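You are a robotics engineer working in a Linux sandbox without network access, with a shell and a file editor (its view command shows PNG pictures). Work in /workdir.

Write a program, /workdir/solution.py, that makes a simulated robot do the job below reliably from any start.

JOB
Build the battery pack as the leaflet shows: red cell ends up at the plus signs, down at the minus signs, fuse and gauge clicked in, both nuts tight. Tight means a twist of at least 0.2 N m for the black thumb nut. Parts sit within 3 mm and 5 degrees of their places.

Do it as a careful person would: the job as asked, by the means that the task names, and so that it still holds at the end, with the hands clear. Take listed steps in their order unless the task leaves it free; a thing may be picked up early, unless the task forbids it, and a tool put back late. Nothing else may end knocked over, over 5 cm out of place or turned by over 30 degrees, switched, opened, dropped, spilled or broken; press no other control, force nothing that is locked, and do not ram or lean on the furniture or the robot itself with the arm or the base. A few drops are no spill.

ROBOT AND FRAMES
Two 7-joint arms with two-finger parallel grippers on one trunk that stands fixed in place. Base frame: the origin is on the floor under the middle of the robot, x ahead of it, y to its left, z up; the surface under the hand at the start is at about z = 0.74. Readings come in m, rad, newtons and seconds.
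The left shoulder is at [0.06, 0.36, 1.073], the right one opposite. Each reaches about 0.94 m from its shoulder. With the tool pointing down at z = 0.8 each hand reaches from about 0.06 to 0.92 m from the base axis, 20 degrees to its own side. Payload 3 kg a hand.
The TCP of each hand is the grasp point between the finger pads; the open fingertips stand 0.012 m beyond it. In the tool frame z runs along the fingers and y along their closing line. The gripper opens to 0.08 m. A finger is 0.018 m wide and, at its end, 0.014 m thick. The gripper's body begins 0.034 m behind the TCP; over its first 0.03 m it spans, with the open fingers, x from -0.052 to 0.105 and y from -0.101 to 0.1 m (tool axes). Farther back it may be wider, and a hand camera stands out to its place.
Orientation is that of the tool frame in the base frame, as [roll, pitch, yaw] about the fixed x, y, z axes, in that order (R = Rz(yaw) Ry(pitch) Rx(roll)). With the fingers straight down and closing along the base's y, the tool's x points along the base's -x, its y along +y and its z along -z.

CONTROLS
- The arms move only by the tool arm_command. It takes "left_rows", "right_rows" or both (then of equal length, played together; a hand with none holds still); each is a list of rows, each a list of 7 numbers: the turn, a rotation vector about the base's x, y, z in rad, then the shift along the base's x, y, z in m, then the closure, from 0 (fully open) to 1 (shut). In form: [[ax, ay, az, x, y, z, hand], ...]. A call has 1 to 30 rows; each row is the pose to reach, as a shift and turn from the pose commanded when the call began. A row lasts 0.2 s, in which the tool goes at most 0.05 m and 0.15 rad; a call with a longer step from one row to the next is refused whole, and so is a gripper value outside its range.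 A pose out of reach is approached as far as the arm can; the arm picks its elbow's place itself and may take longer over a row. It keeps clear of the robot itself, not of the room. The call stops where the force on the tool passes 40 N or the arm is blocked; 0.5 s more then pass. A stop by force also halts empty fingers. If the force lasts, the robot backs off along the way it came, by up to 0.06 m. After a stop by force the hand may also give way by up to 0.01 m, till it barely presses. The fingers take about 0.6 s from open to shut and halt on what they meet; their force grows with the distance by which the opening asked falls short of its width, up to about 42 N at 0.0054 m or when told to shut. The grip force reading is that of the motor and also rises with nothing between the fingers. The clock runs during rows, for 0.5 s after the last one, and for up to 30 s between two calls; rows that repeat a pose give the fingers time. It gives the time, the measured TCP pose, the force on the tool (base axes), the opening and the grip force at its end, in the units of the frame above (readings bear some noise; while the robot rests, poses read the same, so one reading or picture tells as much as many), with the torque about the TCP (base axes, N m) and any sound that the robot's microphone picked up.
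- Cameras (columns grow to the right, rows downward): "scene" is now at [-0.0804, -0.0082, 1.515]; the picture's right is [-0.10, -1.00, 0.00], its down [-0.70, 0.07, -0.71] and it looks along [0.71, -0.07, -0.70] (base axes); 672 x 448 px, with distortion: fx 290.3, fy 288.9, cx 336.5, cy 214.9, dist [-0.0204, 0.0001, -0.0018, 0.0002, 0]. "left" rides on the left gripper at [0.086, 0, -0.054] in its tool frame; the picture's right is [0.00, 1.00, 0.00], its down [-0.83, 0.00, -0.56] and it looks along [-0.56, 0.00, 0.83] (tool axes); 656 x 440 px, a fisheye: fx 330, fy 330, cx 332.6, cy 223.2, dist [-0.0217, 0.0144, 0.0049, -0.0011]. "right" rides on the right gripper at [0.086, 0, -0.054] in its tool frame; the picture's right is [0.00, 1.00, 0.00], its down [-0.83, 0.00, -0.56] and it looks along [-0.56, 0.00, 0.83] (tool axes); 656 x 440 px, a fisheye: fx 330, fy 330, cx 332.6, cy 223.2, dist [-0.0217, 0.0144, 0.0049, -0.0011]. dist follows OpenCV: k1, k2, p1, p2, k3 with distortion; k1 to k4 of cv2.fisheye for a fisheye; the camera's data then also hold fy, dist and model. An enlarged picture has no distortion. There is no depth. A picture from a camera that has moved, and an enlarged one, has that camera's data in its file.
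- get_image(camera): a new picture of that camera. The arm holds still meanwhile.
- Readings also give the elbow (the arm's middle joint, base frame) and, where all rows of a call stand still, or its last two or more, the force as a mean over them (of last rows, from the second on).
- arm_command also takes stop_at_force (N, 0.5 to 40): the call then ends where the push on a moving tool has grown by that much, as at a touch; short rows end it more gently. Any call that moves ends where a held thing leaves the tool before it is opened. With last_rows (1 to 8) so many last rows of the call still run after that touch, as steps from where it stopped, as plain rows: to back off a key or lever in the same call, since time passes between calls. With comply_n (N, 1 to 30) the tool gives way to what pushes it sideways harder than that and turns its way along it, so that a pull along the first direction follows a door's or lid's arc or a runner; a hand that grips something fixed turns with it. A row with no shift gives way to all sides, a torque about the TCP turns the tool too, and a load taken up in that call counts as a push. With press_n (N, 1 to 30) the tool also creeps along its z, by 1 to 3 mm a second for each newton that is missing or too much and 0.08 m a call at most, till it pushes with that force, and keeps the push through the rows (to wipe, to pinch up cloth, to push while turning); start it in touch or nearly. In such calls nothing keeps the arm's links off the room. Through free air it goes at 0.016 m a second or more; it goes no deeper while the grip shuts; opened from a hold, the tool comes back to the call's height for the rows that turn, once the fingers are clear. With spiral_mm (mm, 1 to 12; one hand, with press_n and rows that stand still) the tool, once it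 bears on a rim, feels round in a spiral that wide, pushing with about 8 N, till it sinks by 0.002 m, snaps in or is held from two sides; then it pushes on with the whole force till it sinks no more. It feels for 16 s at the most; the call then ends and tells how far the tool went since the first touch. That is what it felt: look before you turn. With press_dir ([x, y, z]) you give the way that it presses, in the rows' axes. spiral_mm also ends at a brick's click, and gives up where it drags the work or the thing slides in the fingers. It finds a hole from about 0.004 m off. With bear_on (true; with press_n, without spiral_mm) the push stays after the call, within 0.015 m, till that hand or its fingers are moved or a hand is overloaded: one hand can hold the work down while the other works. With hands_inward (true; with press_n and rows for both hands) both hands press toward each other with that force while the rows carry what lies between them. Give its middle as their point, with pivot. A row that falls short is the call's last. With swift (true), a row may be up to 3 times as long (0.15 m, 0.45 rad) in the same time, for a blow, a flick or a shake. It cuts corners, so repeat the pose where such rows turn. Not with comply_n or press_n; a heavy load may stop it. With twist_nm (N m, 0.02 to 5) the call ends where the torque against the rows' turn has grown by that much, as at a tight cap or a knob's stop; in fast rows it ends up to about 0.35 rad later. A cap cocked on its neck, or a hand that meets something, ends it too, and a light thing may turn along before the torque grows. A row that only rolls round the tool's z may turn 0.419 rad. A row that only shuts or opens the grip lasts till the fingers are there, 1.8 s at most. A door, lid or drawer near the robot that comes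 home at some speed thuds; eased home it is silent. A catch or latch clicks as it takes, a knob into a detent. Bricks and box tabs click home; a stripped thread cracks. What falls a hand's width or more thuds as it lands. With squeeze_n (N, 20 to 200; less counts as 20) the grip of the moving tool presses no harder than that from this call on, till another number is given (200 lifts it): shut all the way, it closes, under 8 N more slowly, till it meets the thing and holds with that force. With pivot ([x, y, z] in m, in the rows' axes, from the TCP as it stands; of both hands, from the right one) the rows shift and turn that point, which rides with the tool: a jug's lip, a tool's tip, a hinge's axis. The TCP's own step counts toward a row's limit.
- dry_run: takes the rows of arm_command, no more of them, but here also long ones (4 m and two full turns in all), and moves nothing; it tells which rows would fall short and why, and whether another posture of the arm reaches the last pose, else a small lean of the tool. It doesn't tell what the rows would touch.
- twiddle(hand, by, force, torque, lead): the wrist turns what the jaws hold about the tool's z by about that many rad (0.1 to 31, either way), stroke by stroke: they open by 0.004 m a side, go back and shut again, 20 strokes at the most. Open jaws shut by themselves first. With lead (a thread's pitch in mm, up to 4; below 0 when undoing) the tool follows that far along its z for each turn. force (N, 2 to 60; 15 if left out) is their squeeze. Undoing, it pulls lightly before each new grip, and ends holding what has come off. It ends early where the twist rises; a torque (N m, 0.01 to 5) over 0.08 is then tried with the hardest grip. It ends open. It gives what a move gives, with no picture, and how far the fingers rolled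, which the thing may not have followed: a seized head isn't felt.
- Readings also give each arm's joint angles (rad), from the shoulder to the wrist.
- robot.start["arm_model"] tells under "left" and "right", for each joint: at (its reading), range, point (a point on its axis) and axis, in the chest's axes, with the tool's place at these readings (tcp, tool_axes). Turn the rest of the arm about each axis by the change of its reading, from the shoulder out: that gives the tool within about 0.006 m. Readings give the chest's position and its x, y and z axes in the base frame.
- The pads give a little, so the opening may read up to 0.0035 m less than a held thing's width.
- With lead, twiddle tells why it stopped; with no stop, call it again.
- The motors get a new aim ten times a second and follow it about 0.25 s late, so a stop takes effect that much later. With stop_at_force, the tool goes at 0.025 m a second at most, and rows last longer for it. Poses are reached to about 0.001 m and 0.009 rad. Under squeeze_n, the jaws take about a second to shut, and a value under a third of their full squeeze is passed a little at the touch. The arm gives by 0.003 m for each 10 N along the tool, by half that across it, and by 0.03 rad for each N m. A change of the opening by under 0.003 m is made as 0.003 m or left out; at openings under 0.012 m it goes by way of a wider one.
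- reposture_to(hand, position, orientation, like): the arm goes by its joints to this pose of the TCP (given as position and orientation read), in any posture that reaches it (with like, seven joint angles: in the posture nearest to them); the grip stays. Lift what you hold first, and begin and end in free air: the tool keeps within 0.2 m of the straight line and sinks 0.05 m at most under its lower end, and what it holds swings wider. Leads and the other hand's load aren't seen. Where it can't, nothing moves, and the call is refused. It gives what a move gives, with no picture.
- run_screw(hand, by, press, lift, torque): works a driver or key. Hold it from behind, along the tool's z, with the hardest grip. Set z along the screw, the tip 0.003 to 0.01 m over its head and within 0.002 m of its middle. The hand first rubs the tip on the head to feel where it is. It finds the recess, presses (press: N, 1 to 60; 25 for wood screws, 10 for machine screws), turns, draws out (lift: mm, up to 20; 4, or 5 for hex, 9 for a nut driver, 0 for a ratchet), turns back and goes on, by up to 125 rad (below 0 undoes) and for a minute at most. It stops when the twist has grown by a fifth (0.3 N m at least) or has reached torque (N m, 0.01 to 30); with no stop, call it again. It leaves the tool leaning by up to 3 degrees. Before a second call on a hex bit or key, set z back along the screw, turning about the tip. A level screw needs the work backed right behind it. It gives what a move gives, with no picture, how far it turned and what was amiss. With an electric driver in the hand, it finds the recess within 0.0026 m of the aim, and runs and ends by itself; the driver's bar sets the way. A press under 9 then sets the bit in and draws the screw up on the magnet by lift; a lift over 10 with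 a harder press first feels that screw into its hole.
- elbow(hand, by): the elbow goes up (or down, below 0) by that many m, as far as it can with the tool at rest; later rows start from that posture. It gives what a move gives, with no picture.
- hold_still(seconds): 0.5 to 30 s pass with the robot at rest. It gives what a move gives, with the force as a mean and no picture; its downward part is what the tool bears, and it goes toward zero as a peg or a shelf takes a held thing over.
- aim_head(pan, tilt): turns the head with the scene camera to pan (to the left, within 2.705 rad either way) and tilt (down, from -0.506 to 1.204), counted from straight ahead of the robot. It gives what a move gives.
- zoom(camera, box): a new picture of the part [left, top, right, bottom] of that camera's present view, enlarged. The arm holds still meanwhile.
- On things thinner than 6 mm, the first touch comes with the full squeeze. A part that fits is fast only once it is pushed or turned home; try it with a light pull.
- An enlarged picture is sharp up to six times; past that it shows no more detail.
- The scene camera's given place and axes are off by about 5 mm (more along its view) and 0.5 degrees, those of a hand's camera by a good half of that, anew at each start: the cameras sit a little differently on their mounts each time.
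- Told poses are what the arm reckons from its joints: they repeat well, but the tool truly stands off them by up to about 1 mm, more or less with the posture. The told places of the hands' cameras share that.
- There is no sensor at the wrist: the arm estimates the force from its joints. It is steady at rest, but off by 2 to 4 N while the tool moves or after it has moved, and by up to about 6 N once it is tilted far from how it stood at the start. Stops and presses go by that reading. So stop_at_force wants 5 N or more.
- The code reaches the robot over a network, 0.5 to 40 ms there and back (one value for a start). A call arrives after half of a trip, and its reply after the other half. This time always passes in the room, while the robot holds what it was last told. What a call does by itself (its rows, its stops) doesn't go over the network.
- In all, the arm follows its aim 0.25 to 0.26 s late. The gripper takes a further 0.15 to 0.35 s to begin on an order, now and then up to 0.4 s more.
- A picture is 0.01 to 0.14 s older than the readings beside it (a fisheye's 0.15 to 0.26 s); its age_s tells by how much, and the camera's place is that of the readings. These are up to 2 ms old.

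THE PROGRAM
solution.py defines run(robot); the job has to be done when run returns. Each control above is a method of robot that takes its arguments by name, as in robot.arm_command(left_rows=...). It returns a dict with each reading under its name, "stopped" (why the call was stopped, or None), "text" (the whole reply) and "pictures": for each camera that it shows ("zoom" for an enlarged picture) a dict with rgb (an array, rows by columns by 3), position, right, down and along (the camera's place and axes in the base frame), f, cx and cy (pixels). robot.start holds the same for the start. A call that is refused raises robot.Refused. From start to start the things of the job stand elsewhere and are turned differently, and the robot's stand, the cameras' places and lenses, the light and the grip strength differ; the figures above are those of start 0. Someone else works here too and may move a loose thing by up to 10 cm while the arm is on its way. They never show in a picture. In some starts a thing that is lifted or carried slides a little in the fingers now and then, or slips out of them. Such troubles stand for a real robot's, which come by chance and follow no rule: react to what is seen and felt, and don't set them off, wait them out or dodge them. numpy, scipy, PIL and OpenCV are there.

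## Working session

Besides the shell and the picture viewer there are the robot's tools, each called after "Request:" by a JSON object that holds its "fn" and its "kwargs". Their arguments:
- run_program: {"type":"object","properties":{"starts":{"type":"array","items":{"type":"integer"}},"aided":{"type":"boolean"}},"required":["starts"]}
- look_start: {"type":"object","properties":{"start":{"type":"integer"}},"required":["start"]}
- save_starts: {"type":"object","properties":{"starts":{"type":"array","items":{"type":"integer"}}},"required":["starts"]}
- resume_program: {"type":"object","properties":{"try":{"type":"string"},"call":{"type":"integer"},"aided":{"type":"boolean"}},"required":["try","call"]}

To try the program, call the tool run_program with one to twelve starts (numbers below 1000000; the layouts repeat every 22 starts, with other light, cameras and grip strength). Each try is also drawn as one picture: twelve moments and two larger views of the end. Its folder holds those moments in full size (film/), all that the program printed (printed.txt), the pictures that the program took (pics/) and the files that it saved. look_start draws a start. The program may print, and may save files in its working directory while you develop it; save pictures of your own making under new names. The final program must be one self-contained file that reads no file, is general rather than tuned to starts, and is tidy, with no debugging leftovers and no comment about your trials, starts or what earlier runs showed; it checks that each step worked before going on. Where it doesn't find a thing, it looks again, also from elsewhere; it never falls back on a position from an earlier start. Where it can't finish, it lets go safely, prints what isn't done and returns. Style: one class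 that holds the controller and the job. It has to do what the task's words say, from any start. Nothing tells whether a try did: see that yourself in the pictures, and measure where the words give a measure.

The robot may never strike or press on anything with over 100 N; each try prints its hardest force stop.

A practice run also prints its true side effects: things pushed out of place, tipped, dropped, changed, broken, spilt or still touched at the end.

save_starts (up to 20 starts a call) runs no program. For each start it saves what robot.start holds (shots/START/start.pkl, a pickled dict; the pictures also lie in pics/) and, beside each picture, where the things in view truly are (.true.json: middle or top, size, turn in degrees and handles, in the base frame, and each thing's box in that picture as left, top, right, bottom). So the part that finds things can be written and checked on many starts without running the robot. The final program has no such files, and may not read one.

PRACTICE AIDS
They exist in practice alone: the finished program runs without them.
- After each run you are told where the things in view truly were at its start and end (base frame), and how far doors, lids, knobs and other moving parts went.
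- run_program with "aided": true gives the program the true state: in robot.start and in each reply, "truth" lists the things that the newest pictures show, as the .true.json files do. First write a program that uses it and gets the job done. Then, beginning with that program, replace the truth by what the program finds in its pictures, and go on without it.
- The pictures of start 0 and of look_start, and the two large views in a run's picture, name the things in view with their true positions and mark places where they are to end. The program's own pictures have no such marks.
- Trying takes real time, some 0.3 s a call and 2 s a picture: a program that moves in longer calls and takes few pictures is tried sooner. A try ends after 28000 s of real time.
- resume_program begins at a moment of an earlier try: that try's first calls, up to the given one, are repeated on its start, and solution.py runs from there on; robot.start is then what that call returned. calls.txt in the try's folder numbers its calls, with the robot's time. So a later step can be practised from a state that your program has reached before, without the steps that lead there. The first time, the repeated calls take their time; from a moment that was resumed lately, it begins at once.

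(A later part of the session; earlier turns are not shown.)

Request:
{"fn": "run_program", "kwargs": {"starts": [33,34,35,36,37,38,39,40,41,42,43]}}

```text
start 33: the program ran to its end; ended at 1287 s after 706 calls; force stops 0; side effects: none; picture: runs/054_start33/film.png
truly, at the start (base frame, m): pack cell middle [0.6, 0.425, 0.78], turned 14.0 degrees; pack cell middle [0.65, 0.331, 0.78], turned -90.0 degrees; pack cell middle [0.65, 0.277, 0.78], turned -90.0 degrees; pack cell middle [0.595, 0.158, 0.78], turned 22.0 degrees; pack cell middle [0.712, 0.385, 0.78], turned -90.0 degrees; pack cell middle [0.712, 0.331, 0.78], turned -90.0 degrees; pack cell middle [0.712, 0.277, 0.78], turned -90.0 degrees; pack cell middle [0.712, 0.223, 0.78], turned -90.0 degrees; cell frame middle [0.784, 0.321, 0.758], turned 71.0 degrees; link plate middle [0.885, 0.228, 0.753], turned 3.0 degrees; link plate middle [0.751, 0.175, 0.753], turned -86.0 degrees; protection board middle [0.668, -0.192, 0.763], turned -70.0 degrees; pack hood middle [0.806, -0.311, 0.764], turned 7.0 degrees; pack fuse middle [0.888, -0.119, 0.751], turned 144.0 degrees; gauge module middle [0.741, -0.406, 0.746], turned 16.0 degrees; black thumb nut middle [0.768, -0.232, 0.756], turned 76.0 degrees
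truly, at the end (base frame, m): pack cell middle [0.763, 0.086, 0.786], turned -122.0 degrees; pack cell middle [0.764, 0.014, 0.786], turned -74.0 degrees; pack cell middle [0.788, 0.014, 0.786], turned -148.0 degrees; pack cell middle [0.788, 0.087, 0.786], turned -37.0 degrees; pack cell middle [0.764, 0.062, 0.786], turned -120.0 degrees; pack cell middle [0.764, 0.038, 0.786], turned -120.0 degrees; pack cell middle [0.788, 0.038, 0.786], turned -121.0 degrees; pack cell middle [0.788, 0.062, 0.786], turned -89.0 degrees; cell frame middle [0.775, 0.051, 0.818], turned 91.0 degrees; link plate middle [0.775, 0.075, 0.824], turned 90.0 degrees; link plate middle [0.776, 0.027, 0.824], turned -89.0 degrees; protection board middle [0.776, 0.051, 0.836], turned -90.0 degrees; pack hood middle [0.775, 0.05, 0.842], turned -90.0 degrees; pack fuse middle [0.766, 0.085, 0.842], turned 90.0 degrees; gauge module middle [0.765, 0.016, 0.843], turned -90.0 degrees; black thumb nut middle [0.776, -0.012, 0.866], turned 113.0 degrees
[379] the hood slipped out of the fingers
[383] FORGET hood [340.4  20.3  76.2] tilt 0.2 yaw 94.4
[385]   now hood [360.8  29.6   0. ] tilt 0.0 yaw 96.1 missing []
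[705] The pack is built.
[706] real 2552 sim 1287 calls 706 room (0.086, 192) offset [-0.1  1.4  0.1]

start 34: the program ran to its end; ended at 1306 s after 727 calls; force stops 0; side effects: none; picture: runs/054_start34/film.png
truly, at the start (base frame, m): pack cell middle [0.511, 0.357, 0.78], turned -113.0 degrees; pack cell middle [0.55, 0.281, 0.78], turned -90.0 degrees; pack cell middle [0.55, 0.227, 0.78], turned -90.0 degrees; pack cell middle [0.587, 0.136, 0.78], turned 131.0 degrees; pack cell middle [0.612, 0.335, 0.78], turned -90.0 degrees; pack cell middle [0.612, 0.281, 0.78], turned -90.0 degrees; pack cell middle [0.612, 0.227, 0.78], turned -90.0 degrees; pack cell middle [0.612, 0.173, 0.78], turned -90.0 degrees; cell frame middle [0.686, 0.262, 0.758], turned 103.0 degrees; link plate middle [0.543, 0.075, 0.753], turned -99.0 degrees; link plate middle [0.553, -0.056, 0.753], turned -123.0 degrees; protection board middle [0.555, -0.235, 0.763], turned -90.0 degrees; pack hood middle [0.773, -0.32, 0.764], turned 109.0 degrees; pack fuse middle [0.711, -0.16, 0.751], turned 125.0 degrees; gauge module middle [0.674, -0.242, 0.754], turned -152.0 degrees; black thumb nut middle [0.621, -0.303, 0.756], turned -69.0 degrees
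truly, at the end (base frame, m): pack cell middle [0.688, -0.011, 0.786], turned -144.0 degrees; pack cell middle [0.664, -0.035, 0.786], turned -59.0 degrees; pack cell middle [0.664, 0.013, 0.786], turned -101.0 degrees; pack cell middle [0.663, 0.037, 0.786], turned 147.0 degrees; pack cell middle [0.688, 0.012, 0.786], turned -123.0 degrees; pack cell middle [0.688, 0.037, 0.786], turned -134.0 degrees; pack cell middle [0.664, -0.011, 0.786], turned -103.0 degrees; pack cell middle [0.687, -0.035, 0.786], turned -104.0 degrees; cell frame middle [0.676, 0.001, 0.818], turned 90.0 degrees; link plate middle [0.676, -0.023, 0.824], turned -180.0 degrees; link plate middle [0.676, 0.025, 0.824], turned -90.0 degrees; protection board middle [0.676, 0.001, 0.836], turned -90.0 degrees; pack hood middle [0.676, 0.001, 0.842], turned -90.0 degrees; pack fuse middle [0.666, 0.035, 0.842], turned 90.0 degrees; gauge module middle [0.665, -0.033, 0.843], turned -90.0 degrees; black thumb nut middle [0.675, -0.061, 0.866], turned -41.0 degrees
[248] FORGET fuse [-110.1 -132.7    4.7] tilt 88.4 yaw -107.9
[258]   now fuse [-112.8 -136.     2.7] tilt 89.9 yaw -41.5 missing []
[726] The pack is built.
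[727] real 2498 sim 1305 calls 727 room (0.096, 230) offset [ 1.2 -0.4  0.4]

start 35: the program ran to its end; ended at 1181 s after 646 calls; force stops 0; side effects: none; picture: runs/054_start35/film.png
truly, at the start (base frame, m): pack cell middle [0.606, 0.268, 0.78], turned 99.0 degrees; pack cell middle [0.6, 0.181, 0.78], turned -90.0 degrees; pack cell middle [0.6, 0.127, 0.78], turned -90.0 degrees; pack cell middle [0.564, 0.038, 0.78], turned -140.0 degrees; pack cell middle [0.662, 0.235, 0.78], turned -90.0 degrees; pack cell middle [0.687, 0.163, 0.78], turned 42.0 degrees; pack cell middle [0.662, 0.127, 0.78], turned -90.0 degrees; pack cell middle [0.662, 0.073, 0.78], turned -90.0 degrees; cell frame middle [0.772, 0.086, 0.758], turned 15.0 degrees; link plate middle [0.604, -0.023, 0.753], turned 55.0 degrees; link plate middle [0.806, -0.104, 0.753], turned 37.0 degrees; protection board middle [0.605, -0.335, 0.763], turned -90.0 degrees; pack hood middle [0.802, -0.327, 0.764], turned -90.0 degrees; pack fuse middle [0.66, -0.23, 0.751], turned 20.0 degrees; gauge module middle [0.708, -0.414, 0.754], turned -149.0 degrees; black thumb nut middle [0.658, -0.39, 0.756], turned -79.0 degrees
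truly, at the end (base frame, m): pack cell middle [0.736, -0.063, 0.786], turned 160.0 degrees; pack cell middle [0.737, -0.088, 0.786], turned -120.0 degrees; pack cell middle [0.712, -0.088, 0.786], turned -104.0 degrees; pack cell middle [0.712, -0.111, 0.786], turned -170.0 degrees; pack cell middle [0.713, -0.136, 0.786], turned -121.0 degrees; pack cell middle [0.712, -0.063, 0.786], turned -63.0 degrees; pack cell middle [0.736, -0.111, 0.786], turned -124.0 degrees; pack cell middle [0.737, -0.136, 0.786], turned -105.0 degrees; cell frame middle [0.725, -0.1, 0.818], turned -90.0 degrees; link plate middle [0.725, -0.124, 0.824], turned -1.0 degrees; link plate middle [0.725, -0.076, 0.824], turned 90.0 degrees; protection board middle [0.725, -0.099, 0.836], turned -90.0 degrees; pack hood middle [0.724, -0.1, 0.842], turned -90.0 degrees; pack fuse middle [0.715, -0.066, 0.842], turned 90.0 degrees; gauge module middle [0.714, -0.133, 0.842], turned -90.0 degrees; black thumb nut middle [0.725, -0.162, 0.866], turned -51.0 degrees
[390] the hood slipped out of the fingers
[394] FORGET hood [194.5  58.7  97.2] tilt 0.4 yaw 0.1
[396]   now hood [226.6  83.1   0. ] tilt 0.0 yaw 0.1 missing []
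[645] The pack is built.
[646] real 2284 sim 1180 calls 646 room (0.045, 53) offset [-0.2  0.3  0.3]

start 36: the program ran to its end; ended at 1222 s after 655 calls; force stops 0; side effects: none; picture: runs/054_start36/film.png
truly, at the start (base frame, m): pack cell middle [0.546, 0.422, 0.78], turned -98.0 degrees; pack cell middle [0.6, 0.331, 0.78], turned -90.0 degrees; pack cell middle [0.6, 0.277, 0.78], turned -90.0 degrees; pack cell middle [0.576, 0.211, 0.78], turned 32.0 degrees; pack cell middle [0.662, 0.385, 0.78], turned -90.0 degrees; pack cell middle [0.662, 0.331, 0.78], turned -90.0 degrees; pack cell middle [0.662, 0.277, 0.78], turned -90.0 degrees; pack cell middle [0.662, 0.223, 0.78], turned -90.0 degrees; cell frame middle [0.756, 0.257, 0.758], turned 41.0 degrees; link plate middle [0.602, -0.017, 0.753], turned -66.0 degrees; link plate middle [0.811, 0.073, 0.753], turned 10.0 degrees; protection board middle [0.555, -0.202, 0.759], turned 121.0 degrees; pack hood middle [0.81, -0.27, 0.764], turned 125.0 degrees; pack fuse middle [0.853, -0.099, 0.751], turned 159.0 degrees; gauge module middle [0.611, -0.329, 0.754], turned -140.0 degrees; black thumb nut middle [0.688, -0.246, 0.756], turned -90.0 degrees
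truly, at the end (base frame, m): pack cell middle [0.714, 0.086, 0.786], turned 126.0 degrees; pack cell middle [0.738, 0.062, 0.786], turned -119.0 degrees; pack cell middle [0.714, 0.014, 0.786], turned -60.0 degrees; pack cell middle [0.714, 0.039, 0.786], turned 17.0 degrees; pack cell middle [0.714, 0.062, 0.786], turned -120.0 degrees; pack cell middle [0.737, 0.038, 0.786], turned -120.0 degrees; pack cell middle [0.738, 0.086, 0.786], turned -150.0 degrees; pack cell middle [0.738, 0.014, 0.786], turned -105.0 degrees; cell frame middle [0.726, 0.051, 0.818], turned 90.0 degrees; link plate middle [0.725, 0.075, 0.824], turned 0.0 degrees; link plate middle [0.725, 0.026, 0.824], turned 91.0 degrees; protection board middle [0.726, 0.05, 0.836], turned -90.0 degrees; pack hood middle [0.726, 0.05, 0.842], turned -90.0 degrees; pack fuse middle [0.716, 0.084, 0.842], turned 90.0 degrees; gauge module middle [0.715, 0.016, 0.842], turned -90.0 degrees; black thumb nut middle [0.726, 0.113, 0.866], turned -38.0 degrees
[654] The pack is built.
[655] real 2308 sim 1222 calls 655 room (0.036, 64) offset [ 0.4 -1.3 -0.2]

start 37: the program ran to its end; ended at 1682 s after 863 calls; force stops 0; side effects: none; picture: runs/054_start37/film.png
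truly, at the start (base frame, m): pack cell middle [0.565, 0.381, 0.78], turned -75.0 degrees; pack cell middle [0.6, 0.331, 0.78], turned -90.0 degrees; pack cell middle [0.6, 0.277, 0.78], turned -90.0 degrees; pack cell middle [0.562, 0.199, 0.78], turned 109.0 degrees; pack cell middle [0.662, 0.385, 0.78], turned -90.0 degrees; pack cell middle [0.662, 0.331, 0.78], turned -90.0 degrees; pack cell middle [0.697, 0.263, 0.78], turned 47.0 degrees; pack cell middle [0.662, 0.223, 0.78], turned -90.0 degrees; cell frame middle [0.8, 0.247, 0.758], turned 89.0 degrees; link plate middle [0.657, 0.153, 0.753], turned 92.0 degrees; link plate middle [0.608, -0.065, 0.753], turned -88.0 degrees; protection board middle [0.591, -0.22, 0.763], turned -70.0 degrees; pack hood middle [0.828, -0.234, 0.764], turned 178.0 degrees; pack fuse middle [0.8, -0.151, 0.751], turned -63.0 degrees; gauge module middle [0.598, -0.316, 0.754], turned 9.0 degrees; black thumb nut middle [0.688, -0.246, 0.756], turned -90.0 degrees
truly, at the end (base frame, m): pack cell middle [0.737, 0.039, 0.786], turned -104.0 degrees; pack cell middle [0.737, 0.063, 0.786], turned -120.0 degrees; pack cell middle [0.713, 0.015, 0.786], turned -60.0 degrees; pack cell middle [0.713, 0.039, 0.786], turned 95.0 degrees; pack cell middle [0.713, 0.063, 0.786], turned -120.0 degrees; pack cell middle [0.738, 0.087, 0.786], turned -150.0 degrees; pack cell middle [0.713, 0.087, 0.786], turned 46.0 degrees; pack cell middle [0.737, 0.015, 0.786], turned -105.0 degrees; cell frame middle [0.726, 0.051, 0.818], turned 90.0 degrees; link plate middle [0.726, 0.075, 0.824], turned 179.0 degrees; link plate middle [0.725, 0.027, 0.824], turned -90.0 degrees; protection board middle [0.726, 0.05, 0.836], turned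 -90.0 degrees; pack hood middle [0.725, 0.05, 0.842], turned -90.0 degrees; pack fuse middle [0.716, 0.085, 0.842], turned 90.0 degrees; gauge module middle [0.715, 0.017, 0.842], turned -90.0 degrees; black thumb nut middle [0.725, -0.011, 0.866], turned -57.0 degrees
[100] the cell slipped out of the fingers
[104] FORGET cell [-82.1 -15.3 158.7] tilt 1.7 yaw 23.5
[106]   now cell [-105.8  -17.6   32.5] tilt 0.0 yaw 90.0 missing []
[113] the cell slipped out of the fingers
[117] FORGET cell [-105.1  -17.2  111.2] tilt 0.7 yaw 87.5
[123]   now cell [-147.2  -31.4    9.2] tilt 90.0 yaw -163.4 missing []
[265] FORGET board [ 271.1 -134.1    6.9] tilt 5.4 yaw 20.4
[268]   now board [ 266.1 -104.5    7. ] tilt 5.6 yaw 33.1 missing []
[376] the gauge slipped out of the fingers
[380] FORGET gauge [ 291.5 -129.5   91.5] tilt 86.1 yaw 118.0
[388]   now gauge [403.4 -97.   -1.4] tilt 90.0 yaw 88.3 missing []
[426] the gauge slipped out of the fingers
[434] FORGET gauge [-35.6 -21.  124.6] tilt 0.2 yaw 10.8
[518]   now gauge [-76.3 -57.4  12.9] tilt 0.0 yaw 18.1 missing []
[862] The pack is built.
[863] real 3025 sim 1682 calls 863 room (0.075, 527) offset [ 0.4  0.7 -0.4]

start 38: the program ran to its end; ended at 1590 s after 797 calls; force stops 1, the hardest at 40 N; side effects: none; picture: runs/054_start38/film.png
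truly, at the start (base frame, m): pack cell middle [0.53, 0.333, 0.78], turned 77.0 degrees; pack cell middle [0.55, 0.231, 0.78], turned -90.0 degrees; pack cell middle [0.55, 0.177, 0.78], turned -90.0 degrees; pack cell middle [0.508, 0.119, 0.78], turned 43.0 degrees; pack cell middle [0.612, 0.285, 0.78], turned -90.0 degrees; pack cell middle [0.612, 0.231, 0.78], turned -90.0 degrees; pack cell middle [0.588, 0.166, 0.78], turned 108.0 degrees; pack cell middle [0.612, 0.123, 0.78], turned -90.0 degrees; cell frame middle [0.722, 0.159, 0.758], turned -54.0 degrees; link plate middle [0.552, 0.045, 0.753], turned 128.0 degrees; link plate middle [0.58, -0.126, 0.753], turned -134.0 degrees; protection board middle [0.528, -0.304, 0.762], turned -89.0 degrees; pack hood middle [0.762, -0.338, 0.764], turned -163.0 degrees; pack fuse middle [0.668, -0.222, 0.751], turned 163.0 degrees; gauge module middle [0.553, -0.441, 0.752], turned 127.0 degrees; black thumb nut middle [0.602, -0.32, 0.756], turned 114.0 degrees
truly, at the end (base frame, m): pack cell middle [0.689, -0.014, 0.786], turned 18.0 degrees; pack cell middle [0.689, -0.038, 0.786], turned -105.0 degrees; pack cell middle [0.664, -0.038, 0.786], turned -105.0 degrees; pack cell middle [0.688, -0.062, 0.786], turned 44.0 degrees; pack cell middle [0.665, -0.086, 0.786], turned -59.0 degrees; pack cell middle [0.664, -0.062, 0.786], turned -105.0 degrees; pack cell middle [0.664, -0.015, 0.786], turned 78.0 degrees; pack cell middle [0.688, -0.086, 0.786], turned -90.0 degrees; cell frame middle [0.676, -0.05, 0.818], turned -90.0 degrees; link plate middle [0.676, -0.074, 0.824], turned 90.0 degrees; link plate middle [0.676, -0.026, 0.824], turned -90.0 degrees; protection board middle [0.676,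 -0.049, 0.836], turned -90.0 degrees; pack hood middle [0.676, -0.05, 0.842], turned -90.0 degrees; pack fuse middle [0.666, -0.015, 0.842], turned 90.0 degrees; gauge module middle [0.665, -0.083, 0.842], turned -90.0 degrees; black thumb nut middle [0.676, 0.012, 0.866], turned 148.0 degrees
[397] FORGET gauge [ 46.9 159.2  31.8] tilt 43.2 yaw -3.3
[487]   now gauge [ 393.2 -124.6    3.3] tilt 75.0 yaw -142.8 missing []
[796] The pack is built.
[797] real 2769 sim 1590 calls 797 room (0.04, 392) offset [ 0.8  0.5 -0.1]

start 39: the program ran to its end; ended at 1340 s after 713 calls; force stops 0; side effects: none; picture: runs/054_start39/film.png
truly, at the start (base frame, m): pack cell middle [0.599, 0.375, 0.78], turned 33.0 degrees; pack cell middle [0.65, 0.331, 0.78], turned -90.0 degrees; pack cell middle [0.65, 0.277, 0.78], turned -90.0 degrees; pack cell middle [0.669, 0.155, 0.78], turned 56.0 degrees; pack cell middle [0.712, 0.385, 0.78], turned -90.0 degrees; pack cell middle [0.712, 0.331, 0.78], turned -90.0 degrees; pack cell middle [0.712, 0.277, 0.78], turned -90.0 degrees; pack cell middle [0.712, 0.223, 0.78], turned -90.0 degrees; cell frame middle [0.819, 0.334, 0.758], turned 21.0 degrees; link plate middle [0.598, 0.01, 0.753], turned -97.0 degrees; link plate middle [0.69, 0.001, 0.753], turned -30.0 degrees; protection board middle [0.617, -0.195, 0.76], turned 145.0 degrees; pack hood middle [0.873, -0.238, 0.764], turned 159.0 degrees; pack fuse middle [0.817, -0.08, 0.751], turned -111.0 degrees; gauge module middle [0.67, -0.291, 0.754], turned -136.0 degrees; black thumb nut middle [0.738, -0.246, 0.756], turned -90.0 degrees
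truly, at the end (base frame, m): pack cell middle [0.764, 0.039, 0.786], turned 4.0 degrees; pack cell middle [0.788, 0.063, 0.786], turned -105.0 degrees; pack cell middle [0.788, 0.015, 0.786], turned -150.0 degrees; pack cell middle [0.788, 0.087, 0.786], turned -4.0 degrees; pack cell middle [0.764, 0.062, 0.786], turned -120.0 degrees; pack cell middle [0.764, 0.087, 0.786], turned 151.0 degrees; pack cell middle [0.788, 0.039, 0.786], turned -120.0 degrees; pack cell middle [0.764, 0.015, 0.786], turned -60.0 degrees; cell frame middle [0.776, 0.05, 0.818], turned -90.0 degrees; link plate middle [0.776, 0.074, 0.824], turned -91.0 degrees; link plate middle [0.776, 0.026, 0.824], turned 178.0 degrees; protection board middle [0.776, 0.051, 0.836], turned -90.0 degrees; pack hood middle [0.776, 0.051, 0.842], turned -90.0 degrees; pack fuse middle [0.766, 0.085, 0.843], turned 90.0 degrees; gauge module middle [0.765, 0.017, 0.843], turned -90.0 degrees; black thumb nut middle [0.776, 0.113, 0.866], turned 180.0 degrees
[291] the frame slipped out of the fingers
[295] FORGET frame [-272.4   39.6   78.9] tilt 0.4 yaw 106.8
[297]   now frame [-282.4   43.9    0.1] tilt 0.1 yaw 111.2 missing []
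[712] The pack is built.
[713] real 2594 sim 1340 calls 713 room (0.015, 77) offset [0.7 0.9 0.2]

start 40: the program ran to its end; ended at 1404 s after 763 calls; force stops 0; side effects: none; picture: runs/054_start40/film.png
truly, at the start (base frame, m): pack cell middle [0.607, 0.31, 0.78], turned 102.0 degrees; pack cell middle [0.65, 0.231, 0.78], turned -90.0 degrees; pack cell middle [0.65, 0.177, 0.78], turned -90.0 degrees; pack cell middle [0.676, 0.059, 0.78], turned 65.0 degrees; pack cell middle [0.712, 0.285, 0.78], turned -90.0 degrees; pack cell middle [0.712, 0.231, 0.78], turned -90.0 degrees; pack cell middle [0.788, 0.213, 0.78], turned 12.0 degrees; pack cell middle [0.712, 0.123, 0.78], turned -90.0 degrees; cell frame middle [0.858, 0.212, 0.758], turned -98.0 degrees; link plate middle [0.613, -0.167, 0.753], turned 8.0 degrees; link plate middle [0.856, 0.015, 0.753], turned -137.0 degrees; protection board middle [0.636, -0.344, 0.762], turned -161.0 degrees; pack hood middle [0.828, -0.285, 0.764], turned -90.0 degrees; pack fuse middle [0.77, -0.185, 0.751], turned -38.0 degrees; gauge module middle [0.77, -0.497, 0.746], turned 147.0 degrees; black thumb nut middle [0.743, -0.354, 0.756], turned 46.0 degrees
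truly, at the end (base frame, m): pack cell middle [0.788, -0.014, 0.786], turned -93.0 degrees; pack cell middle [0.764, -0.086, 0.786], turned -123.0 degrees; pack cell middle [0.764, -0.038, 0.786], turned -103.0 degrees; pack cell middle [0.764, -0.062, 0.786], turned 50.0 degrees; pack cell middle [0.788, -0.086, 0.786], turned -12.0 degrees; pack cell middle [0.788, -0.062, 0.786], turned -121.0 degrees; pack cell middle [0.764, -0.014, 0.786], turned -107.0 degrees; pack cell middle [0.788, -0.038, 0.786], turned -103.0 degrees; cell frame middle [0.776, -0.05, 0.818], turned -90.0 degrees; link plate middle [0.776, -0.074, 0.824], turned 0.0 degrees; link plate middle [0.776, -0.026, 0.824], turned -90.0 degrees; protection board middle [0.776, -0.05, 0.836], turned -90.0 degrees; pack hood middle [0.776, -0.05, 0.842], turned -90.0 degrees; pack fuse middle [0.766, -0.016, 0.842], turned 90.0 degrees; gauge module middle [0.765, -0.084, 0.842], turned -90.0 degrees; black thumb nut middle [0.776, -0.112, 0.866], turned 66.0 degrees
[762] The pack is built.
[763] real 2819 sim 1403 calls 763 room (0.051, 74) offset [-0.3 -0.6 -0.1]

start 41: the program ran to its end; ended at 1340 s after 725 calls; force stops 0; side effects: none; picture: runs/054_start41/film.png
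truly, at the start (base frame, m): pack cell middle [0.625, 0.19, 0.772], turned 113.0 degrees; pack cell middle [0.7, 0.181, 0.78], turned -90.0 degrees; pack cell middle [0.7, 0.127, 0.78], turned -90.0 degrees; pack cell middle [0.664, 0.025, 0.78], turned -145.0 degrees; pack cell middle [0.762, 0.235, 0.78], turned -90.0 degrees; pack cell middle [0.762, 0.181, 0.78], turned -90.0 degrees; pack cell middle [0.762, 0.127, 0.78], turned -90.0 degrees; pack cell middle [0.762, 0.073, 0.78], turned -90.0 degrees; cell frame middle [0.86, 0.198, 0.758], turned -19.0 degrees; link plate middle [0.797, -0.214, 0.753], turned 96.0 degrees; link plate middle [0.681, -0.048, 0.753], turned -39.0 degrees; protection board middle [0.705, -0.335, 0.763], turned -90.0 degrees; pack hood middle [0.932, -0.391, 0.764], turned 160.0 degrees; pack fuse middle [0.906, -0.284, 0.751], turned -145.0 degrees; gauge module middle [0.729, -0.502, 0.75], turned 35.0 degrees; black thumb nut middle [0.741, -0.436, 0.756], turned 75.0 degrees
truly, at the end (base frame, m): pack cell middle [0.814, -0.111, 0.786], turned 123.0 degrees; pack cell middle [0.814, -0.136, 0.786], turned -165.0 degrees; pack cell middle [0.814, -0.087, 0.786], turned -105.0 degrees; pack cell middle [0.814, -0.064, 0.786], turned -130.0 degrees; pack cell middle [0.838, -0.136, 0.786], turned -119.0 degrees; pack cell middle [0.838, -0.064, 0.786], turned -59.0 degrees; pack cell middle [0.838, -0.112, 0.786], turned -168.0 degrees; pack cell middle [0.838, -0.088, 0.786], turned -104.0 degrees; cell frame middle [0.826, -0.099, 0.818], turned -90.0 degrees; link plate middle [0.826, -0.075, 0.824], turned 90.0 degrees; link plate middle [0.826, -0.123, 0.824], turned 0.0 degrees; protection board middle [0.826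, -0.1, 0.836], turned -90.0 degrees; pack hood middle [0.826, -0.099, 0.842], turned -90.0 degrees; pack fuse middle [0.817, -0.066, 0.842], turned 90.0 degrees; gauge module middle [0.815, -0.134, 0.842], turned -90.0 degrees; black thumb nut middle [0.826, -0.038, 0.866], turned 111.0 degrees
[352] FORGET gauge [ -91.4 -125.5   17.6] tilt 82.9 yaw 119.9
[358]   now gauge [ -93.  -125.9    6.5] tilt 90.0 yaw 119.4 missing []
[724] The pack is built.
[725] real 2546 sim 1340 calls 725 room (0.072, 265) offset [-2.5  0.2 -0.1]

start 42: the program ran to its end; ended at 1221 s after 639 calls; force stops 0; side effects: none; picture: runs/054_start42/film.png
truly, at the start (base frame, m): pack cell middle [0.6, 0.335, 0.78], turned -90.0 degrees; pack cell middle [0.6, 0.281, 0.78], turned -90.0 degrees; pack cell middle [0.6, 0.227, 0.78], turned -90.0 degrees; pack cell middle [0.6, 0.173, 0.78], turned -90.0 degrees; pack cell middle [0.662, 0.335, 0.78], turned -90.0 degrees; pack cell middle [0.688, 0.286, 0.78], turned -164.0 degrees; pack cell middle [0.662, 0.227, 0.78], turned -90.0 degrees; pack cell middle [0.662, 0.173, 0.78], turned -90.0 degrees; cell frame middle [0.801, 0.3, 0.758], turned 3.0 degrees; link plate middle [0.839, 0.117, 0.753], turned -1.0 degrees; link plate middle [0.621, 0.013, 0.753], turned -116.0 degrees; protection board middle [0.587, -0.359, 0.755], turned -126.0 degrees; pack hood middle [0.778, -0.235, 0.764], turned -90.0 degrees; pack fuse middle [0.615, -0.212, 0.751], turned -78.0 degrees; gauge module middle [0.778, -0.343, 0.754], turned 85.0 degrees; black thumb nut middle [0.847, -0.279, 0.756], turned 69.0 degrees
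truly, at the end (base frame, m): pack cell middle [0.738, 0.035, 0.786], turned -150.0 degrees; pack cell middle [0.713, -0.036, 0.786], turned -59.0 degrees; pack cell middle [0.737, -0.037, 0.786], turned -105.0 degrees; pack cell middle [0.714, -0.013, 0.786], turned -105.0 degrees; pack cell middle [0.738, 0.011, 0.786], turned -120.0 degrees; pack cell middle [0.713, 0.036, 0.786], turned 91.0 degrees; pack cell middle [0.738, -0.013, 0.786], turned -105.0 degrees; pack cell middle [0.713, 0.012, 0.786], turned -105.0 degrees; cell frame middle [0.726, 0.0, 0.818], turned -90.0 degrees; link plate middle [0.726, 0.024, 0.824], turned 90.0 degrees; link plate middle [0.726, -0.024, 0.824], turned 180.0 degrees; protection board middle [0.726, -0.001, 0.836], turned -90.0 degrees; pack hood middle [0.726, 0.0, 0.842], turned -90.0 degrees; pack fuse middle [0.715, 0.033, 0.842], turned 90.0 degrees; gauge module middle [0.715, -0.035, 0.843], turned -90.0 degrees; black thumb nut middle [0.725, 0.061, 0.866], turned 130.0 degrees
[158] FORGET frame [-300.1   75.9    0. ] tilt 0.1 yaw 92.9
[160]   now frame [-338.5   27.8    0. ] tilt 0.1 yaw 95.7 missing []
[638] The pack is built.
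[639] real 2393 sim 1220 calls 639 room (0.035, 192) offset [-0.7 -0.5  0.4]

start 43: the program ran to its end; ended at 1216 s after 661 calls; force stops 0; side effects: none; picture: runs/054_start43/film.png
truly, at the start (base frame, m): pack cell middle [0.577, 0.382, 0.78], turned 140.0 degrees; pack cell middle [0.55, 0.331, 0.78], turned -90.0 degrees; pack cell middle [0.55, 0.277, 0.78], turned -90.0 degrees; pack cell middle [0.516, 0.214, 0.78], turned 65.0 degrees; pack cell middle [0.612, 0.385, 0.78], turned -90.0 degrees; pack cell middle [0.692, 0.33, 0.78], turned 75.0 degrees; pack cell middle [0.612, 0.277, 0.78], turned -90.0 degrees; pack cell middle [0.612, 0.223, 0.78], turned -90.0 degrees; cell frame middle [0.722, 0.262, 0.758], turned -178.0 degrees; link plate middle [0.576, 0.151, 0.753], turned -14.0 degrees; link plate middle [0.588, -0.07, 0.753], turned 74.0 degrees; protection board middle [0.53, -0.252, 0.762], turned -112.0 degrees; pack hood middle [0.744, -0.288, 0.764], turned -156.0 degrees; pack fuse middle [0.687, -0.129, 0.751], turned 175.0 degrees; gauge module middle [0.638, -0.182, 0.76], turned -90.0 degrees; black thumb nut middle [0.638, -0.246, 0.756], turned -90.0 degrees
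truly, at the end (base frame, m): pack cell middle [0.663, 0.086, 0.786], turned 36.0 degrees; pack cell middle [0.687, 0.062, 0.786], turned -121.0 degrees; pack cell middle [0.663, 0.014, 0.786], turned -59.0 degrees; pack cell middle [0.687, 0.038, 0.786], turned 50.0 degrees; pack cell middle [0.663, 0.062, 0.786], turned -121.0 degrees; pack cell middle [0.663, 0.038, 0.786], turned 46.0 degrees; pack cell middle [0.687, 0.086, 0.786], turned -150.0 degrees; pack cell middle [0.687, 0.014, 0.786], turned -105.0 degrees; cell frame middle [0.675, 0.05, 0.818], turned 90.0 degrees; link plate middle [0.675, 0.026, 0.824], turned -90.0 degrees; link plate middle [0.676, 0.074, 0.824], turned 90.0 degrees; protection board middle [0.675, 0.05, 0.836], turned -90.0 degrees; pack hood middle [0.675, 0.05, 0.842], turned -90.0 degrees; pack fuse middle [0.665, 0.084, 0.842], turned 90.0 degrees; gauge module middle [0.664, 0.016, 0.842], turned -90.0 degrees; black thumb nut middle [0.675, 0.112, 0.866], turned -58.0 degrees
[660] The pack is built.
[661] real 2380 sim 1215 calls 661 room (0.108, 297) offset [-0.6  0.8  0.1]
```

```bash
cd /workdir && for s in 33 34 35 36 37 38 39 40 41 42 43; do echo "== $s"; grep -E "route|wrist|reply:|elbow|reposture" runs/054_start$s/log.txt | grep -v "heard" | cut -c1-170 | head -14; done
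```

```text
== 33
[7 13s]   elbow right 0.34 [ 0.3  0.8  0.2  1.3  0.1  0.9 -1. ] tool moved 0.59
[14 26s]   elbow right 0.80 [ 0.9  0.9 -0.4  1.1  0.   1.   1.2] tool moved 0.43
[32 54s]   elbow left 0.70 [ 0.7  0.9 -0.3  1.  -0.   1.2  1.6] tool moved 0.65
[47 104s]   route right True [np.float64(1.2), np.float64(1.1), np.float64(3.6), np.float64(1.2), np.float64(1.2), np.float64(1.1), np.float64(4.5), np.float64(2.2), np.f
[49 109s]   elbow right 0.68 [ 0.5  1.1 -0.3  1.1 -0.1  0.8  1.1] tool moved 0.48
[222 417s]   elbow right 1.06 [ 0.2  1.1  0.4  1.1 -0.2  1.4 -2.7] tool moved 0.23
[319 558s]   elbow left 0.73 [ 0.5  1.   0.3  1.4 -1.1  1.3 -0.8] tool moved 0.84
[325 565s]   route left True [np.float64(1.4), np.float64(1.4), np.float64(1.4), np.float64(1.4), np.float64(1.4), np.float64(1.4), np.float64(1.4), np.float64(1.5), np.f
[327 572s]   elbow left 0.61 [-0.4  1.1  0.2  1.2  0.4  1.5 -2.4] tool moved 0.51
[379 649s]   reply: the held thing left the tool {}
[400 685s]   elbow right 0.35 [ 0.1 -0.5 -0.2  2.7 -0.1  1.  -0. ] tool moved 0.33
[474 835s]   reply: the torque grew by the amount asked {}
[502 893s]   reply: the torque grew by the amount asked {}
[526 944s]   reply: the torque grew by the amount asked {}
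== 34
[7 14s]   elbow right 0.13 [ 0.4  0.4  0.1  1.9  0.3  0.7 -1.1] tool moved 0.45
[14 25s]   elbow right 0.56 [ 0.9  0.7 -0.3  1.4  0.1  1.1  1.6] tool moved 0.58
[32 54s]   elbow left 0.60 [ 0.9  0.7 -0.3  1.5  0.1  1.1  1.6] tool moved 0.38
[49 108s]   elbow right 0.67 [ 0.7  0.6 -0.4  1.8  0.1  0.7  1.1] tool moved 0.73
[57 132s]   elbow right 0.25 [-0.  -0.5 -0.1  2.7 -0.1  1.  -0.1] tool moved 0.42
[208 409s]   elbow left 0.30 [ 0.8  1.1  0.1  1.1 -0.1  1.  -0.6] tool moved 0.33
[225 441s]   elbow right 0.30 [ 0.2  1.   0.1  1.2  0.1  1.3 -2.7] tool moved 0.50
[241 468s]   elbow right 0.36 [ 0.1 -0.5 -0.2  2.7 -0.1  1.  -0.1] tool moved 0.67
[246 477s]   elbow left 0.95 [-0.1  0.2  0.6  2.4 -0.2  0.4 -0.2] tool moved 0.69
[250 481s]   elbow left 0.89 [-0.   0.2  0.5  2.2 -0.   0.9  0.5] tool moved 0.38
[256 491s]   elbow left 0.57 [ 0.1  0.2  0.3  2.4 -0.1  0.4 -0.3] tool moved 0.60
[276 531s]   elbow left 0.36 [ 0.6  0.8  0.2  1.7 -0.8  1.4 -0.4] tool moved 1.15
[422 713s]   route left True [np.float64(1.0), np.float64(1.0), np.float64(1.0), np.float64(0.9)]
[424 719s]   elbow left 0.69 [-0.5  0.8  0.4  1.8  0.4  1.2 -2.5] tool moved 1.06
== 35
[7 14s]   elbow right 0.85 [-0.2  0.5  0.5  1.8 -0.   0.7 -1.1] tool moved 0.20
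[110 226s]   elbow right 0.63 [ 0.1  0.8  0.3  1.4  0.   0.9 -1.5] tool moved 0.31
[272 490s]   elbow right 0.40 [-0.1  0.7  0.2  1.9 -0.2  0.6 -1.3] tool moved 0.56
[329 569s]   elbow left 0.27 [ 0.9  1.1  0.1  1.1 -1.   1.1 -1.1] tool moved 1.14
[335 576s]   route left True [np.float64(1.3), np.float64(1.2), np.float64(1.1), np.float64(1.3), np.float64(1.2), np.float64(1.1), np.float64(1.3), np.float64(1.2), np.f
[337 583s]   elbow left 0.80 [-0.3  0.9  0.4  1.6  0.4  1.2 -2.3] tool moved 0.52
[390 661s]   reply: the held thing left the tool {}
[500 889s]   reply: the torque grew by the amount asked {}
[516 922s]   reply: the torque grew by the amount asked {}
[520 926s]   reply: the torque grew by the amount asked {}
[524 930s]   reply: the torque grew by the amount asked {}
[630 1156s]   reply: the torque grew by the amount asked {}
[634 1164s]   reply: the torque grew by the amount asked {}
[638 1169s]   reply: the torque grew by the amount asked {}
== 36
[7 13s]   elbow right 0.35 [ 0.3  0.6  0.2  1.6  0.1  0.8 -1. ] tool moved 0.97
[30 52s]   elbow left 0.89 [ 0.9  0.8 -0.5  1.4  0.   1.1  1.6] tool moved 0.61
[51 115s]   elbow right 1.03 [ 0.6  1.2 -0.4  0.9  0.1  1.1  1.2] tool moved 0.56
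[115 239s]   elbow left 0.23 [ 0.   0.3 -0.1  2.3  0.   0.6 -0.1] tool moved 0.28
[182 358s]   elbow left 0.59 [-0.1  0.9  0.3  1.4 -0.1  0.9 -2.2] tool moved 0.96
[347 619s]   route left True [np.float64(1.3), np.float64(0.5)]
[515 945s]   reply: the torque grew by the amount asked {}
[519 950s]   reply: the torque grew by the amount asked {}
[523 954s]   reply: the torque grew by the amount asked {}
[534 973s]   elbow right 0.43 [ 0.5  1.1  0.2  0.9  0.1  1.  -1. ] tool moved 0.56
[555 1017s]   reply: the torque grew by the amount asked {}
[583 1075s]   reply: the torque grew by the amount asked {}
[639 1199s]   reply: the torque grew by the amount asked {}
[643 1206s]   reply: the torque grew by the amount asked {}
== 37
[7 13s]   elbow right 0.89 [ 0.   0.7  0.5  1.6 -0.1  0.8 -0.8] tool moved 0.51
[30 52s]   elbow left 0.71 [ 0.9  0.8 -0.4  1.4 -0.   1.1  1.6] tool moved 0.91
[53 130s]   elbow right 0.33 [ 0.7  0.9  0.1  1.3 -0.1  1.  -0.7] tool moved 0.51
[113 225s]   reply: the held thing left the tool {}
[148 296s]   reply: it sank and bears again, or is held from two sides {}
[150 310s]   reply: it sank and bears again, or is held from two sides {}
[220 434s]   elbow left 0.30 [ 0.   1.   0.1  1.3  0.   0.9 -1.5] tool moved 0.53
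[255 495s]   elbow right 0.44 [ 0.5  1.   0.2  1.  -0.1  1.1 -1. ] tool moved 0.51
[376 683s]   reply: the held thing left the tool {}
[386 700s]   elbow right 0.85 [ 0.6  0.4 -0.5  2.3  0.1  0.5  0.8] tool moved 0.29
[404 739s]   elbow left 0.12 [ 0.8  1.   0.1  1.3 -0.8  1.2 -0.9] tool moved 0.69
[412 752s]   elbow left 0.83 [-0.5  1.   0.4  1.4  0.3  1.4 -2.5] tool moved 0.92
[462 863s]   elbow left 0.86 [ 0.5  1.2 -0.3  0.8  0.   0.8  0.7] tool moved 0.55
[471 883s]   elbow right 1.05 [ 0.7  1.1 -0.4  1.  -0.1  0.7  0.9] tool moved 0.88
== 38
[7 14s]   elbow right 0.26 [ 0.2  0.4  0.2  1.9  0.3  0.7 -1.2] tool moved 0.48
[29 52s]   elbow left 0.42 [ 0.8  0.8 -0.2  1.3  0.   1.1  1.7] tool moved 0.50
[46 107s]   elbow right 0.48 [ 0.6  0.5 -0.3  2.   0.   0.6  1.1] tool moved 0.40
[59 149s]   elbow left 0.25 [ 0.4  0.3  0.1  2.3 -0.   0.5 -0.2] tool moved 0.54
[70 170s]   route right True [np.float64(1.0), np.float64(1.0)]
[72 175s]   elbow right 0.41 [ 0.1 -0.5 -0.2  2.7 -0.2  1.  -0. ] tool moved 0.28
[77 184s]   elbow left 0.70 [ 0.1  0.3  0.4  2.3 -0.2  0.4 -0.1] tool moved 0.25
[96 227s]   elbow left 0.75 [ 0.2  1.1  0.3  1.  -0.2  0.8 -0.4] tool moved 0.24
[107 256s]   elbow right 0.96 [ 0.6  1.1 -0.4  0.8  0.1  1.1  0.9] tool moved 0.63
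[115 272s]   elbow right 0.51 [ 0.4  1.1 -0.2  1.   0.1  1.   0.8] tool moved 0.31
[164 376s]   elbow right 0.50 [ 0.1 -0.5 -0.3  2.7 -0.2  1.  -0. ] tool moved 0.67
[240 512s]   elbow left 0.56 [ 0.3  0.6  0.3  1.7 -0.1  0.8 -0.9] tool moved 0.32
[270 568s]   elbow left 0.47 [ 0.5  0.9  0.2  1.2 -0.2  1.  -0.9] tool moved 0.66
[300 617s]   elbow right 0.50 [ 0.8  1.1 -0.2  1.2 -0.   0.5  0.5] tool moved 0.59
== 39
[7 13s]   elbow right 1.00 [ 0.1  0.8  0.5  1.3 -0.2  0.9 -0.8] tool moved 0.55
[11 19s]   elbow right 0.23 [ 0.6  0.9  0.1  1.1 -0.5  1.1 -1.7] tool moved 0.69
[16 28s]   elbow right 0.91 [ 0.9  1.1 -0.4  0.8 -0.1  1.2  1.5] tool moved 0.77
[34 58s]   elbow left 0.83 [ 0.8  0.9 -0.4  1.   0.   1.2  1.6] tool moved 0.40
[51 113s]   elbow right 0.55 [ 0.5  1.  -0.2  1.   0.1  1.1  1.2] tool moved 0.33
[76 168s]   wrist left room 17.37 model 16.19 lean 46 ball off [14.  31.2  1.2]
[77 170s]   wrist left room 14.66 model 13.23 lean 46 ball off [13.8 31.2  1.4]
[78 170s]   wrist left room 15.97 model 13.72 lean 46 ball off [13.6 30.4  2.2]
[79 172s]   wrist left room 16.46 model 14.91 lean 46 ball off [13.7 30.9  1.6]
[79 172s]   route left True [np.float64(1.0), np.float64(0.8)]
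[82 182s]   elbow left 0.73 [ 0.8  1.1 -0.3  1.2 -0.6  0.3  1.3] tool moved 0.57
[212 394s]   elbow left 0.66 [ 0.2  0.9  0.3  1.3 -0.4  1.  -1.8] tool moved 0.51
[291 530s]   reply: the held thing left the tool {}
[337 618s]   route left True [np.float64(1.2), np.float64(1.2), np.float64(1.2), np.float64(1.3), np.float64(1.3), np.float64(1.3), np.float64(2.3), np.float64(2.2), np.f
== 40
[7 14s]   elbow right 0.63 [ 0.   0.7  0.3  1.5  0.   0.8 -1.1] tool moved 0.72
[68 155s]   elbow right 0.26 [-0.  -0.5 -0.2  2.7 -0.1  1.  -0.1] tool moved 0.71
[126 262s]   elbow left 0.87 [ 0.3  1.1  0.4  1.  -0.5  1.1 -1.9] tool moved 0.95
[155 314s]   elbow left 0.93 [ 0.3  1.1  0.4  0.8 -0.4  1.1 -3.1] tool moved 0.46
[204 404s]   route left True [np.float64(1.1), np.float64(1.0), np.float64(1.0), np.float64(1.1), np.float64(1.1), np.float64(1.0), np.float64(5.9), np.float64(6.0), np.f
[206 411s]   elbow left 0.58 [-0.2  0.9  0.3  1.4  0.2  1.3 -2.4] tool moved 0.60
[217 436s]   reply: it sank and bears again, or is held from two sides {}
[228 454s]   elbow left 0.90 [ 0.9  0.9 -0.4  1.4  0.1  0.6  0.6] tool moved 0.41
[237 472s]   elbow left 0.70 [ 0.2 -0.6 -0.4  2.7 -0.3  1.   0. ] tool moved 0.24
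[253 500s]   elbow right 0.46 [ 0.7  0.8 -0.2  1.7 -0.4  0.5  1.4] tool moved 0.46
[259 507s]   route right True [np.float64(1.1), np.float64(1.1), np.float64(1.0), np.float64(1.1), np.float64(1.1), np.float64(1.0), np.float64(1.1), np.float64(2.1), np.
[261 514s]   elbow right 0.51 [ 0.2  0.9  0.2  1.2  0.2  0.9 -1.3] tool moved 1.00
[415 721s]   route right True [np.float64(1.2), np.float64(1.2), np.float64(1.2), np.float64(1.2), np.float64(1.2), np.float64(1.2), np.float64(1.2), np.float64(1.2), np.
[417 728s]   elbow right 0.83 [ 0.3  1.1  0.3  1.1  0.6  1.  -2. ] tool moved 0.57
== 41
[7 14s]   elbow right 0.48 [ 0.   0.8  0.2  1.3  0.1  0.9 -1.2] tool moved 0.60
[32 58s]   elbow left 0.79 [ 0.9  0.9 -0.4  1.2  0.   0.7  0.7] tool moved 0.32
[51 117s]   elbow right 0.99 [ 0.4  1.1 -0.4  0.9  0.1  1.   0.9] tool moved 0.82
[91 202s]   elbow right 0.53 [ 0.5  1.  -0.2  1.  -0.2  1.   1.3] tool moved 0.20
[104 222s]   route right True [np.float64(1.5), np.float64(1.2), np.float64(6.1), np.float64(1.6), np.float64(1.3), np.float64(2.3), np.float64(6.0), np.float64(16.3), np
[106 228s]   elbow right 0.90 [ 0.1  1.   0.4  1.3  0.4  0.5 -1.1] tool moved 0.58
[254 495s]   elbow right 0.90 [ 0.9  1.  -0.4  1.5 -0.7  1.  -1. ] tool moved 0.24
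[268 515s]   elbow left 0.87 [ 0.2  1.1  0.3  1.   0.4  0.9 -1.5] tool moved 0.99
[288 536s]   route right True [np.float64(1.1), np.float64(1.0)]
[290 543s]   elbow right 0.65 [-0.1  0.9  0.3  1.4  0.   0.8 -1.6] tool moved 0.31
[331 591s]   elbow right 0.35 [-0.4  1.1  0.1  1.1  0.2  1.4 -2.5] tool moved 0.79
[339 604s]   elbow right 0.87 [ 0.9  1.2 -0.3  1.1 -0.7  1.2 -1. ] tool moved 0.67
[350 620s]   elbow right 0.62 [ 0.8  0.7 -0.3  1.5  0.1  0.9  1.3] tool moved 0.74
[378 668s]   route right True [np.float64(1.2), np.float64(1.2), np.float64(1.2), np.float64(1.2), np.float64(1.2), np.float64(1.2), np.float64(2.3), np.float64(2.0), np.
== 42
[7 13s]   elbow right 0.74 [ 0.   0.6  0.4  1.7 -0.   0.7 -0.9] tool moved 0.41
[30 52s]   elbow left 0.64 [ 0.8  0.9 -0.3  1.1 -0.1  1.2  1.7] tool moved 0.36
[250 492s]   route left True [np.float64(1.0), np.float64(0.9)]
[252 498s]   elbow left 0.91 [ 1.   1.1 -0.3  1.3 -0.5  0.4  1.3] tool moved 1.12
[279 531s]   elbow left 0.76 [ 0.3 -0.6 -0.4  2.7 -0.3  1.   0.1] tool moved 0.41
[334 607s]   elbow right 0.72 [ 0.3 -0.6 -0.4  2.7 -0.3  1.   0. ] tool moved 0.14
[343 625s]   elbow left 0.29 [-0.2  0.9  0.1  1.5  0.5  1.3 -2.5] tool moved 0.62
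[505 950s]   reply: the torque grew by the amount asked {}
[509 956s]   reply: the torque grew by the amount asked {}
[513 961s]   reply: the torque grew by the amount asked {}
[517 965s]   reply: the torque grew by the amount asked {}
[627 1205s]   reply: the torque grew by the amount asked {}
[631 1209s]   reply: the torque grew by the amount asked {}
[635 1214s]   reply: the torque grew by the amount asked {}
== 43
[7 13s]   elbow right 0.88 [ 0.   0.5  0.5  1.8 -0.1  0.7 -0.8] tool moved 0.53
[56 135s]   route right True [np.float64(1.1), np.float64(1.0)]
[58 142s]   elbow right 0.55 [ 0.2 -0.6 -0.3  2.7 -0.2  1.   0.1] tool moved 0.71
[66 158s]   route right True [np.float64(1.0), np.float64(1.0)]
[68 165s]   elbow right 0.52 [ 0.2 -0.6 -0.3  2.7 -0.2  1.   0. ] tool moved 0.30
[73 175s]   elbow left 0.81 [ 0.9  0.3 -0.5  2.3 -0.   0.5  1.3] tool moved 0.50
[92 223s]   elbow right 0.39 [ 0.1 -0.5 -0.2  2.7 -0.1  1.  -0. ] tool moved 0.22
[269 533s]   elbow left 0.74 [ 0.7  0.9  0.3  1.6 -1.   1.4 -0.6] tool moved 0.22
[485 860s]   reply: the torque grew by the amount asked {}
[525 944s]   reply: the torque grew by the amount asked {}
[529 949s]   reply: the torque grew by the amount asked {}
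[533 954s]   reply: the torque grew by the amount asked {}
[537 958s]   reply: the torque grew by the amount asked {}
[548 975s]   elbow right 0.34 [ 0.6  1.   0.1  1.1 -0.1  1.1 -1.6] tool moved 0.69
```

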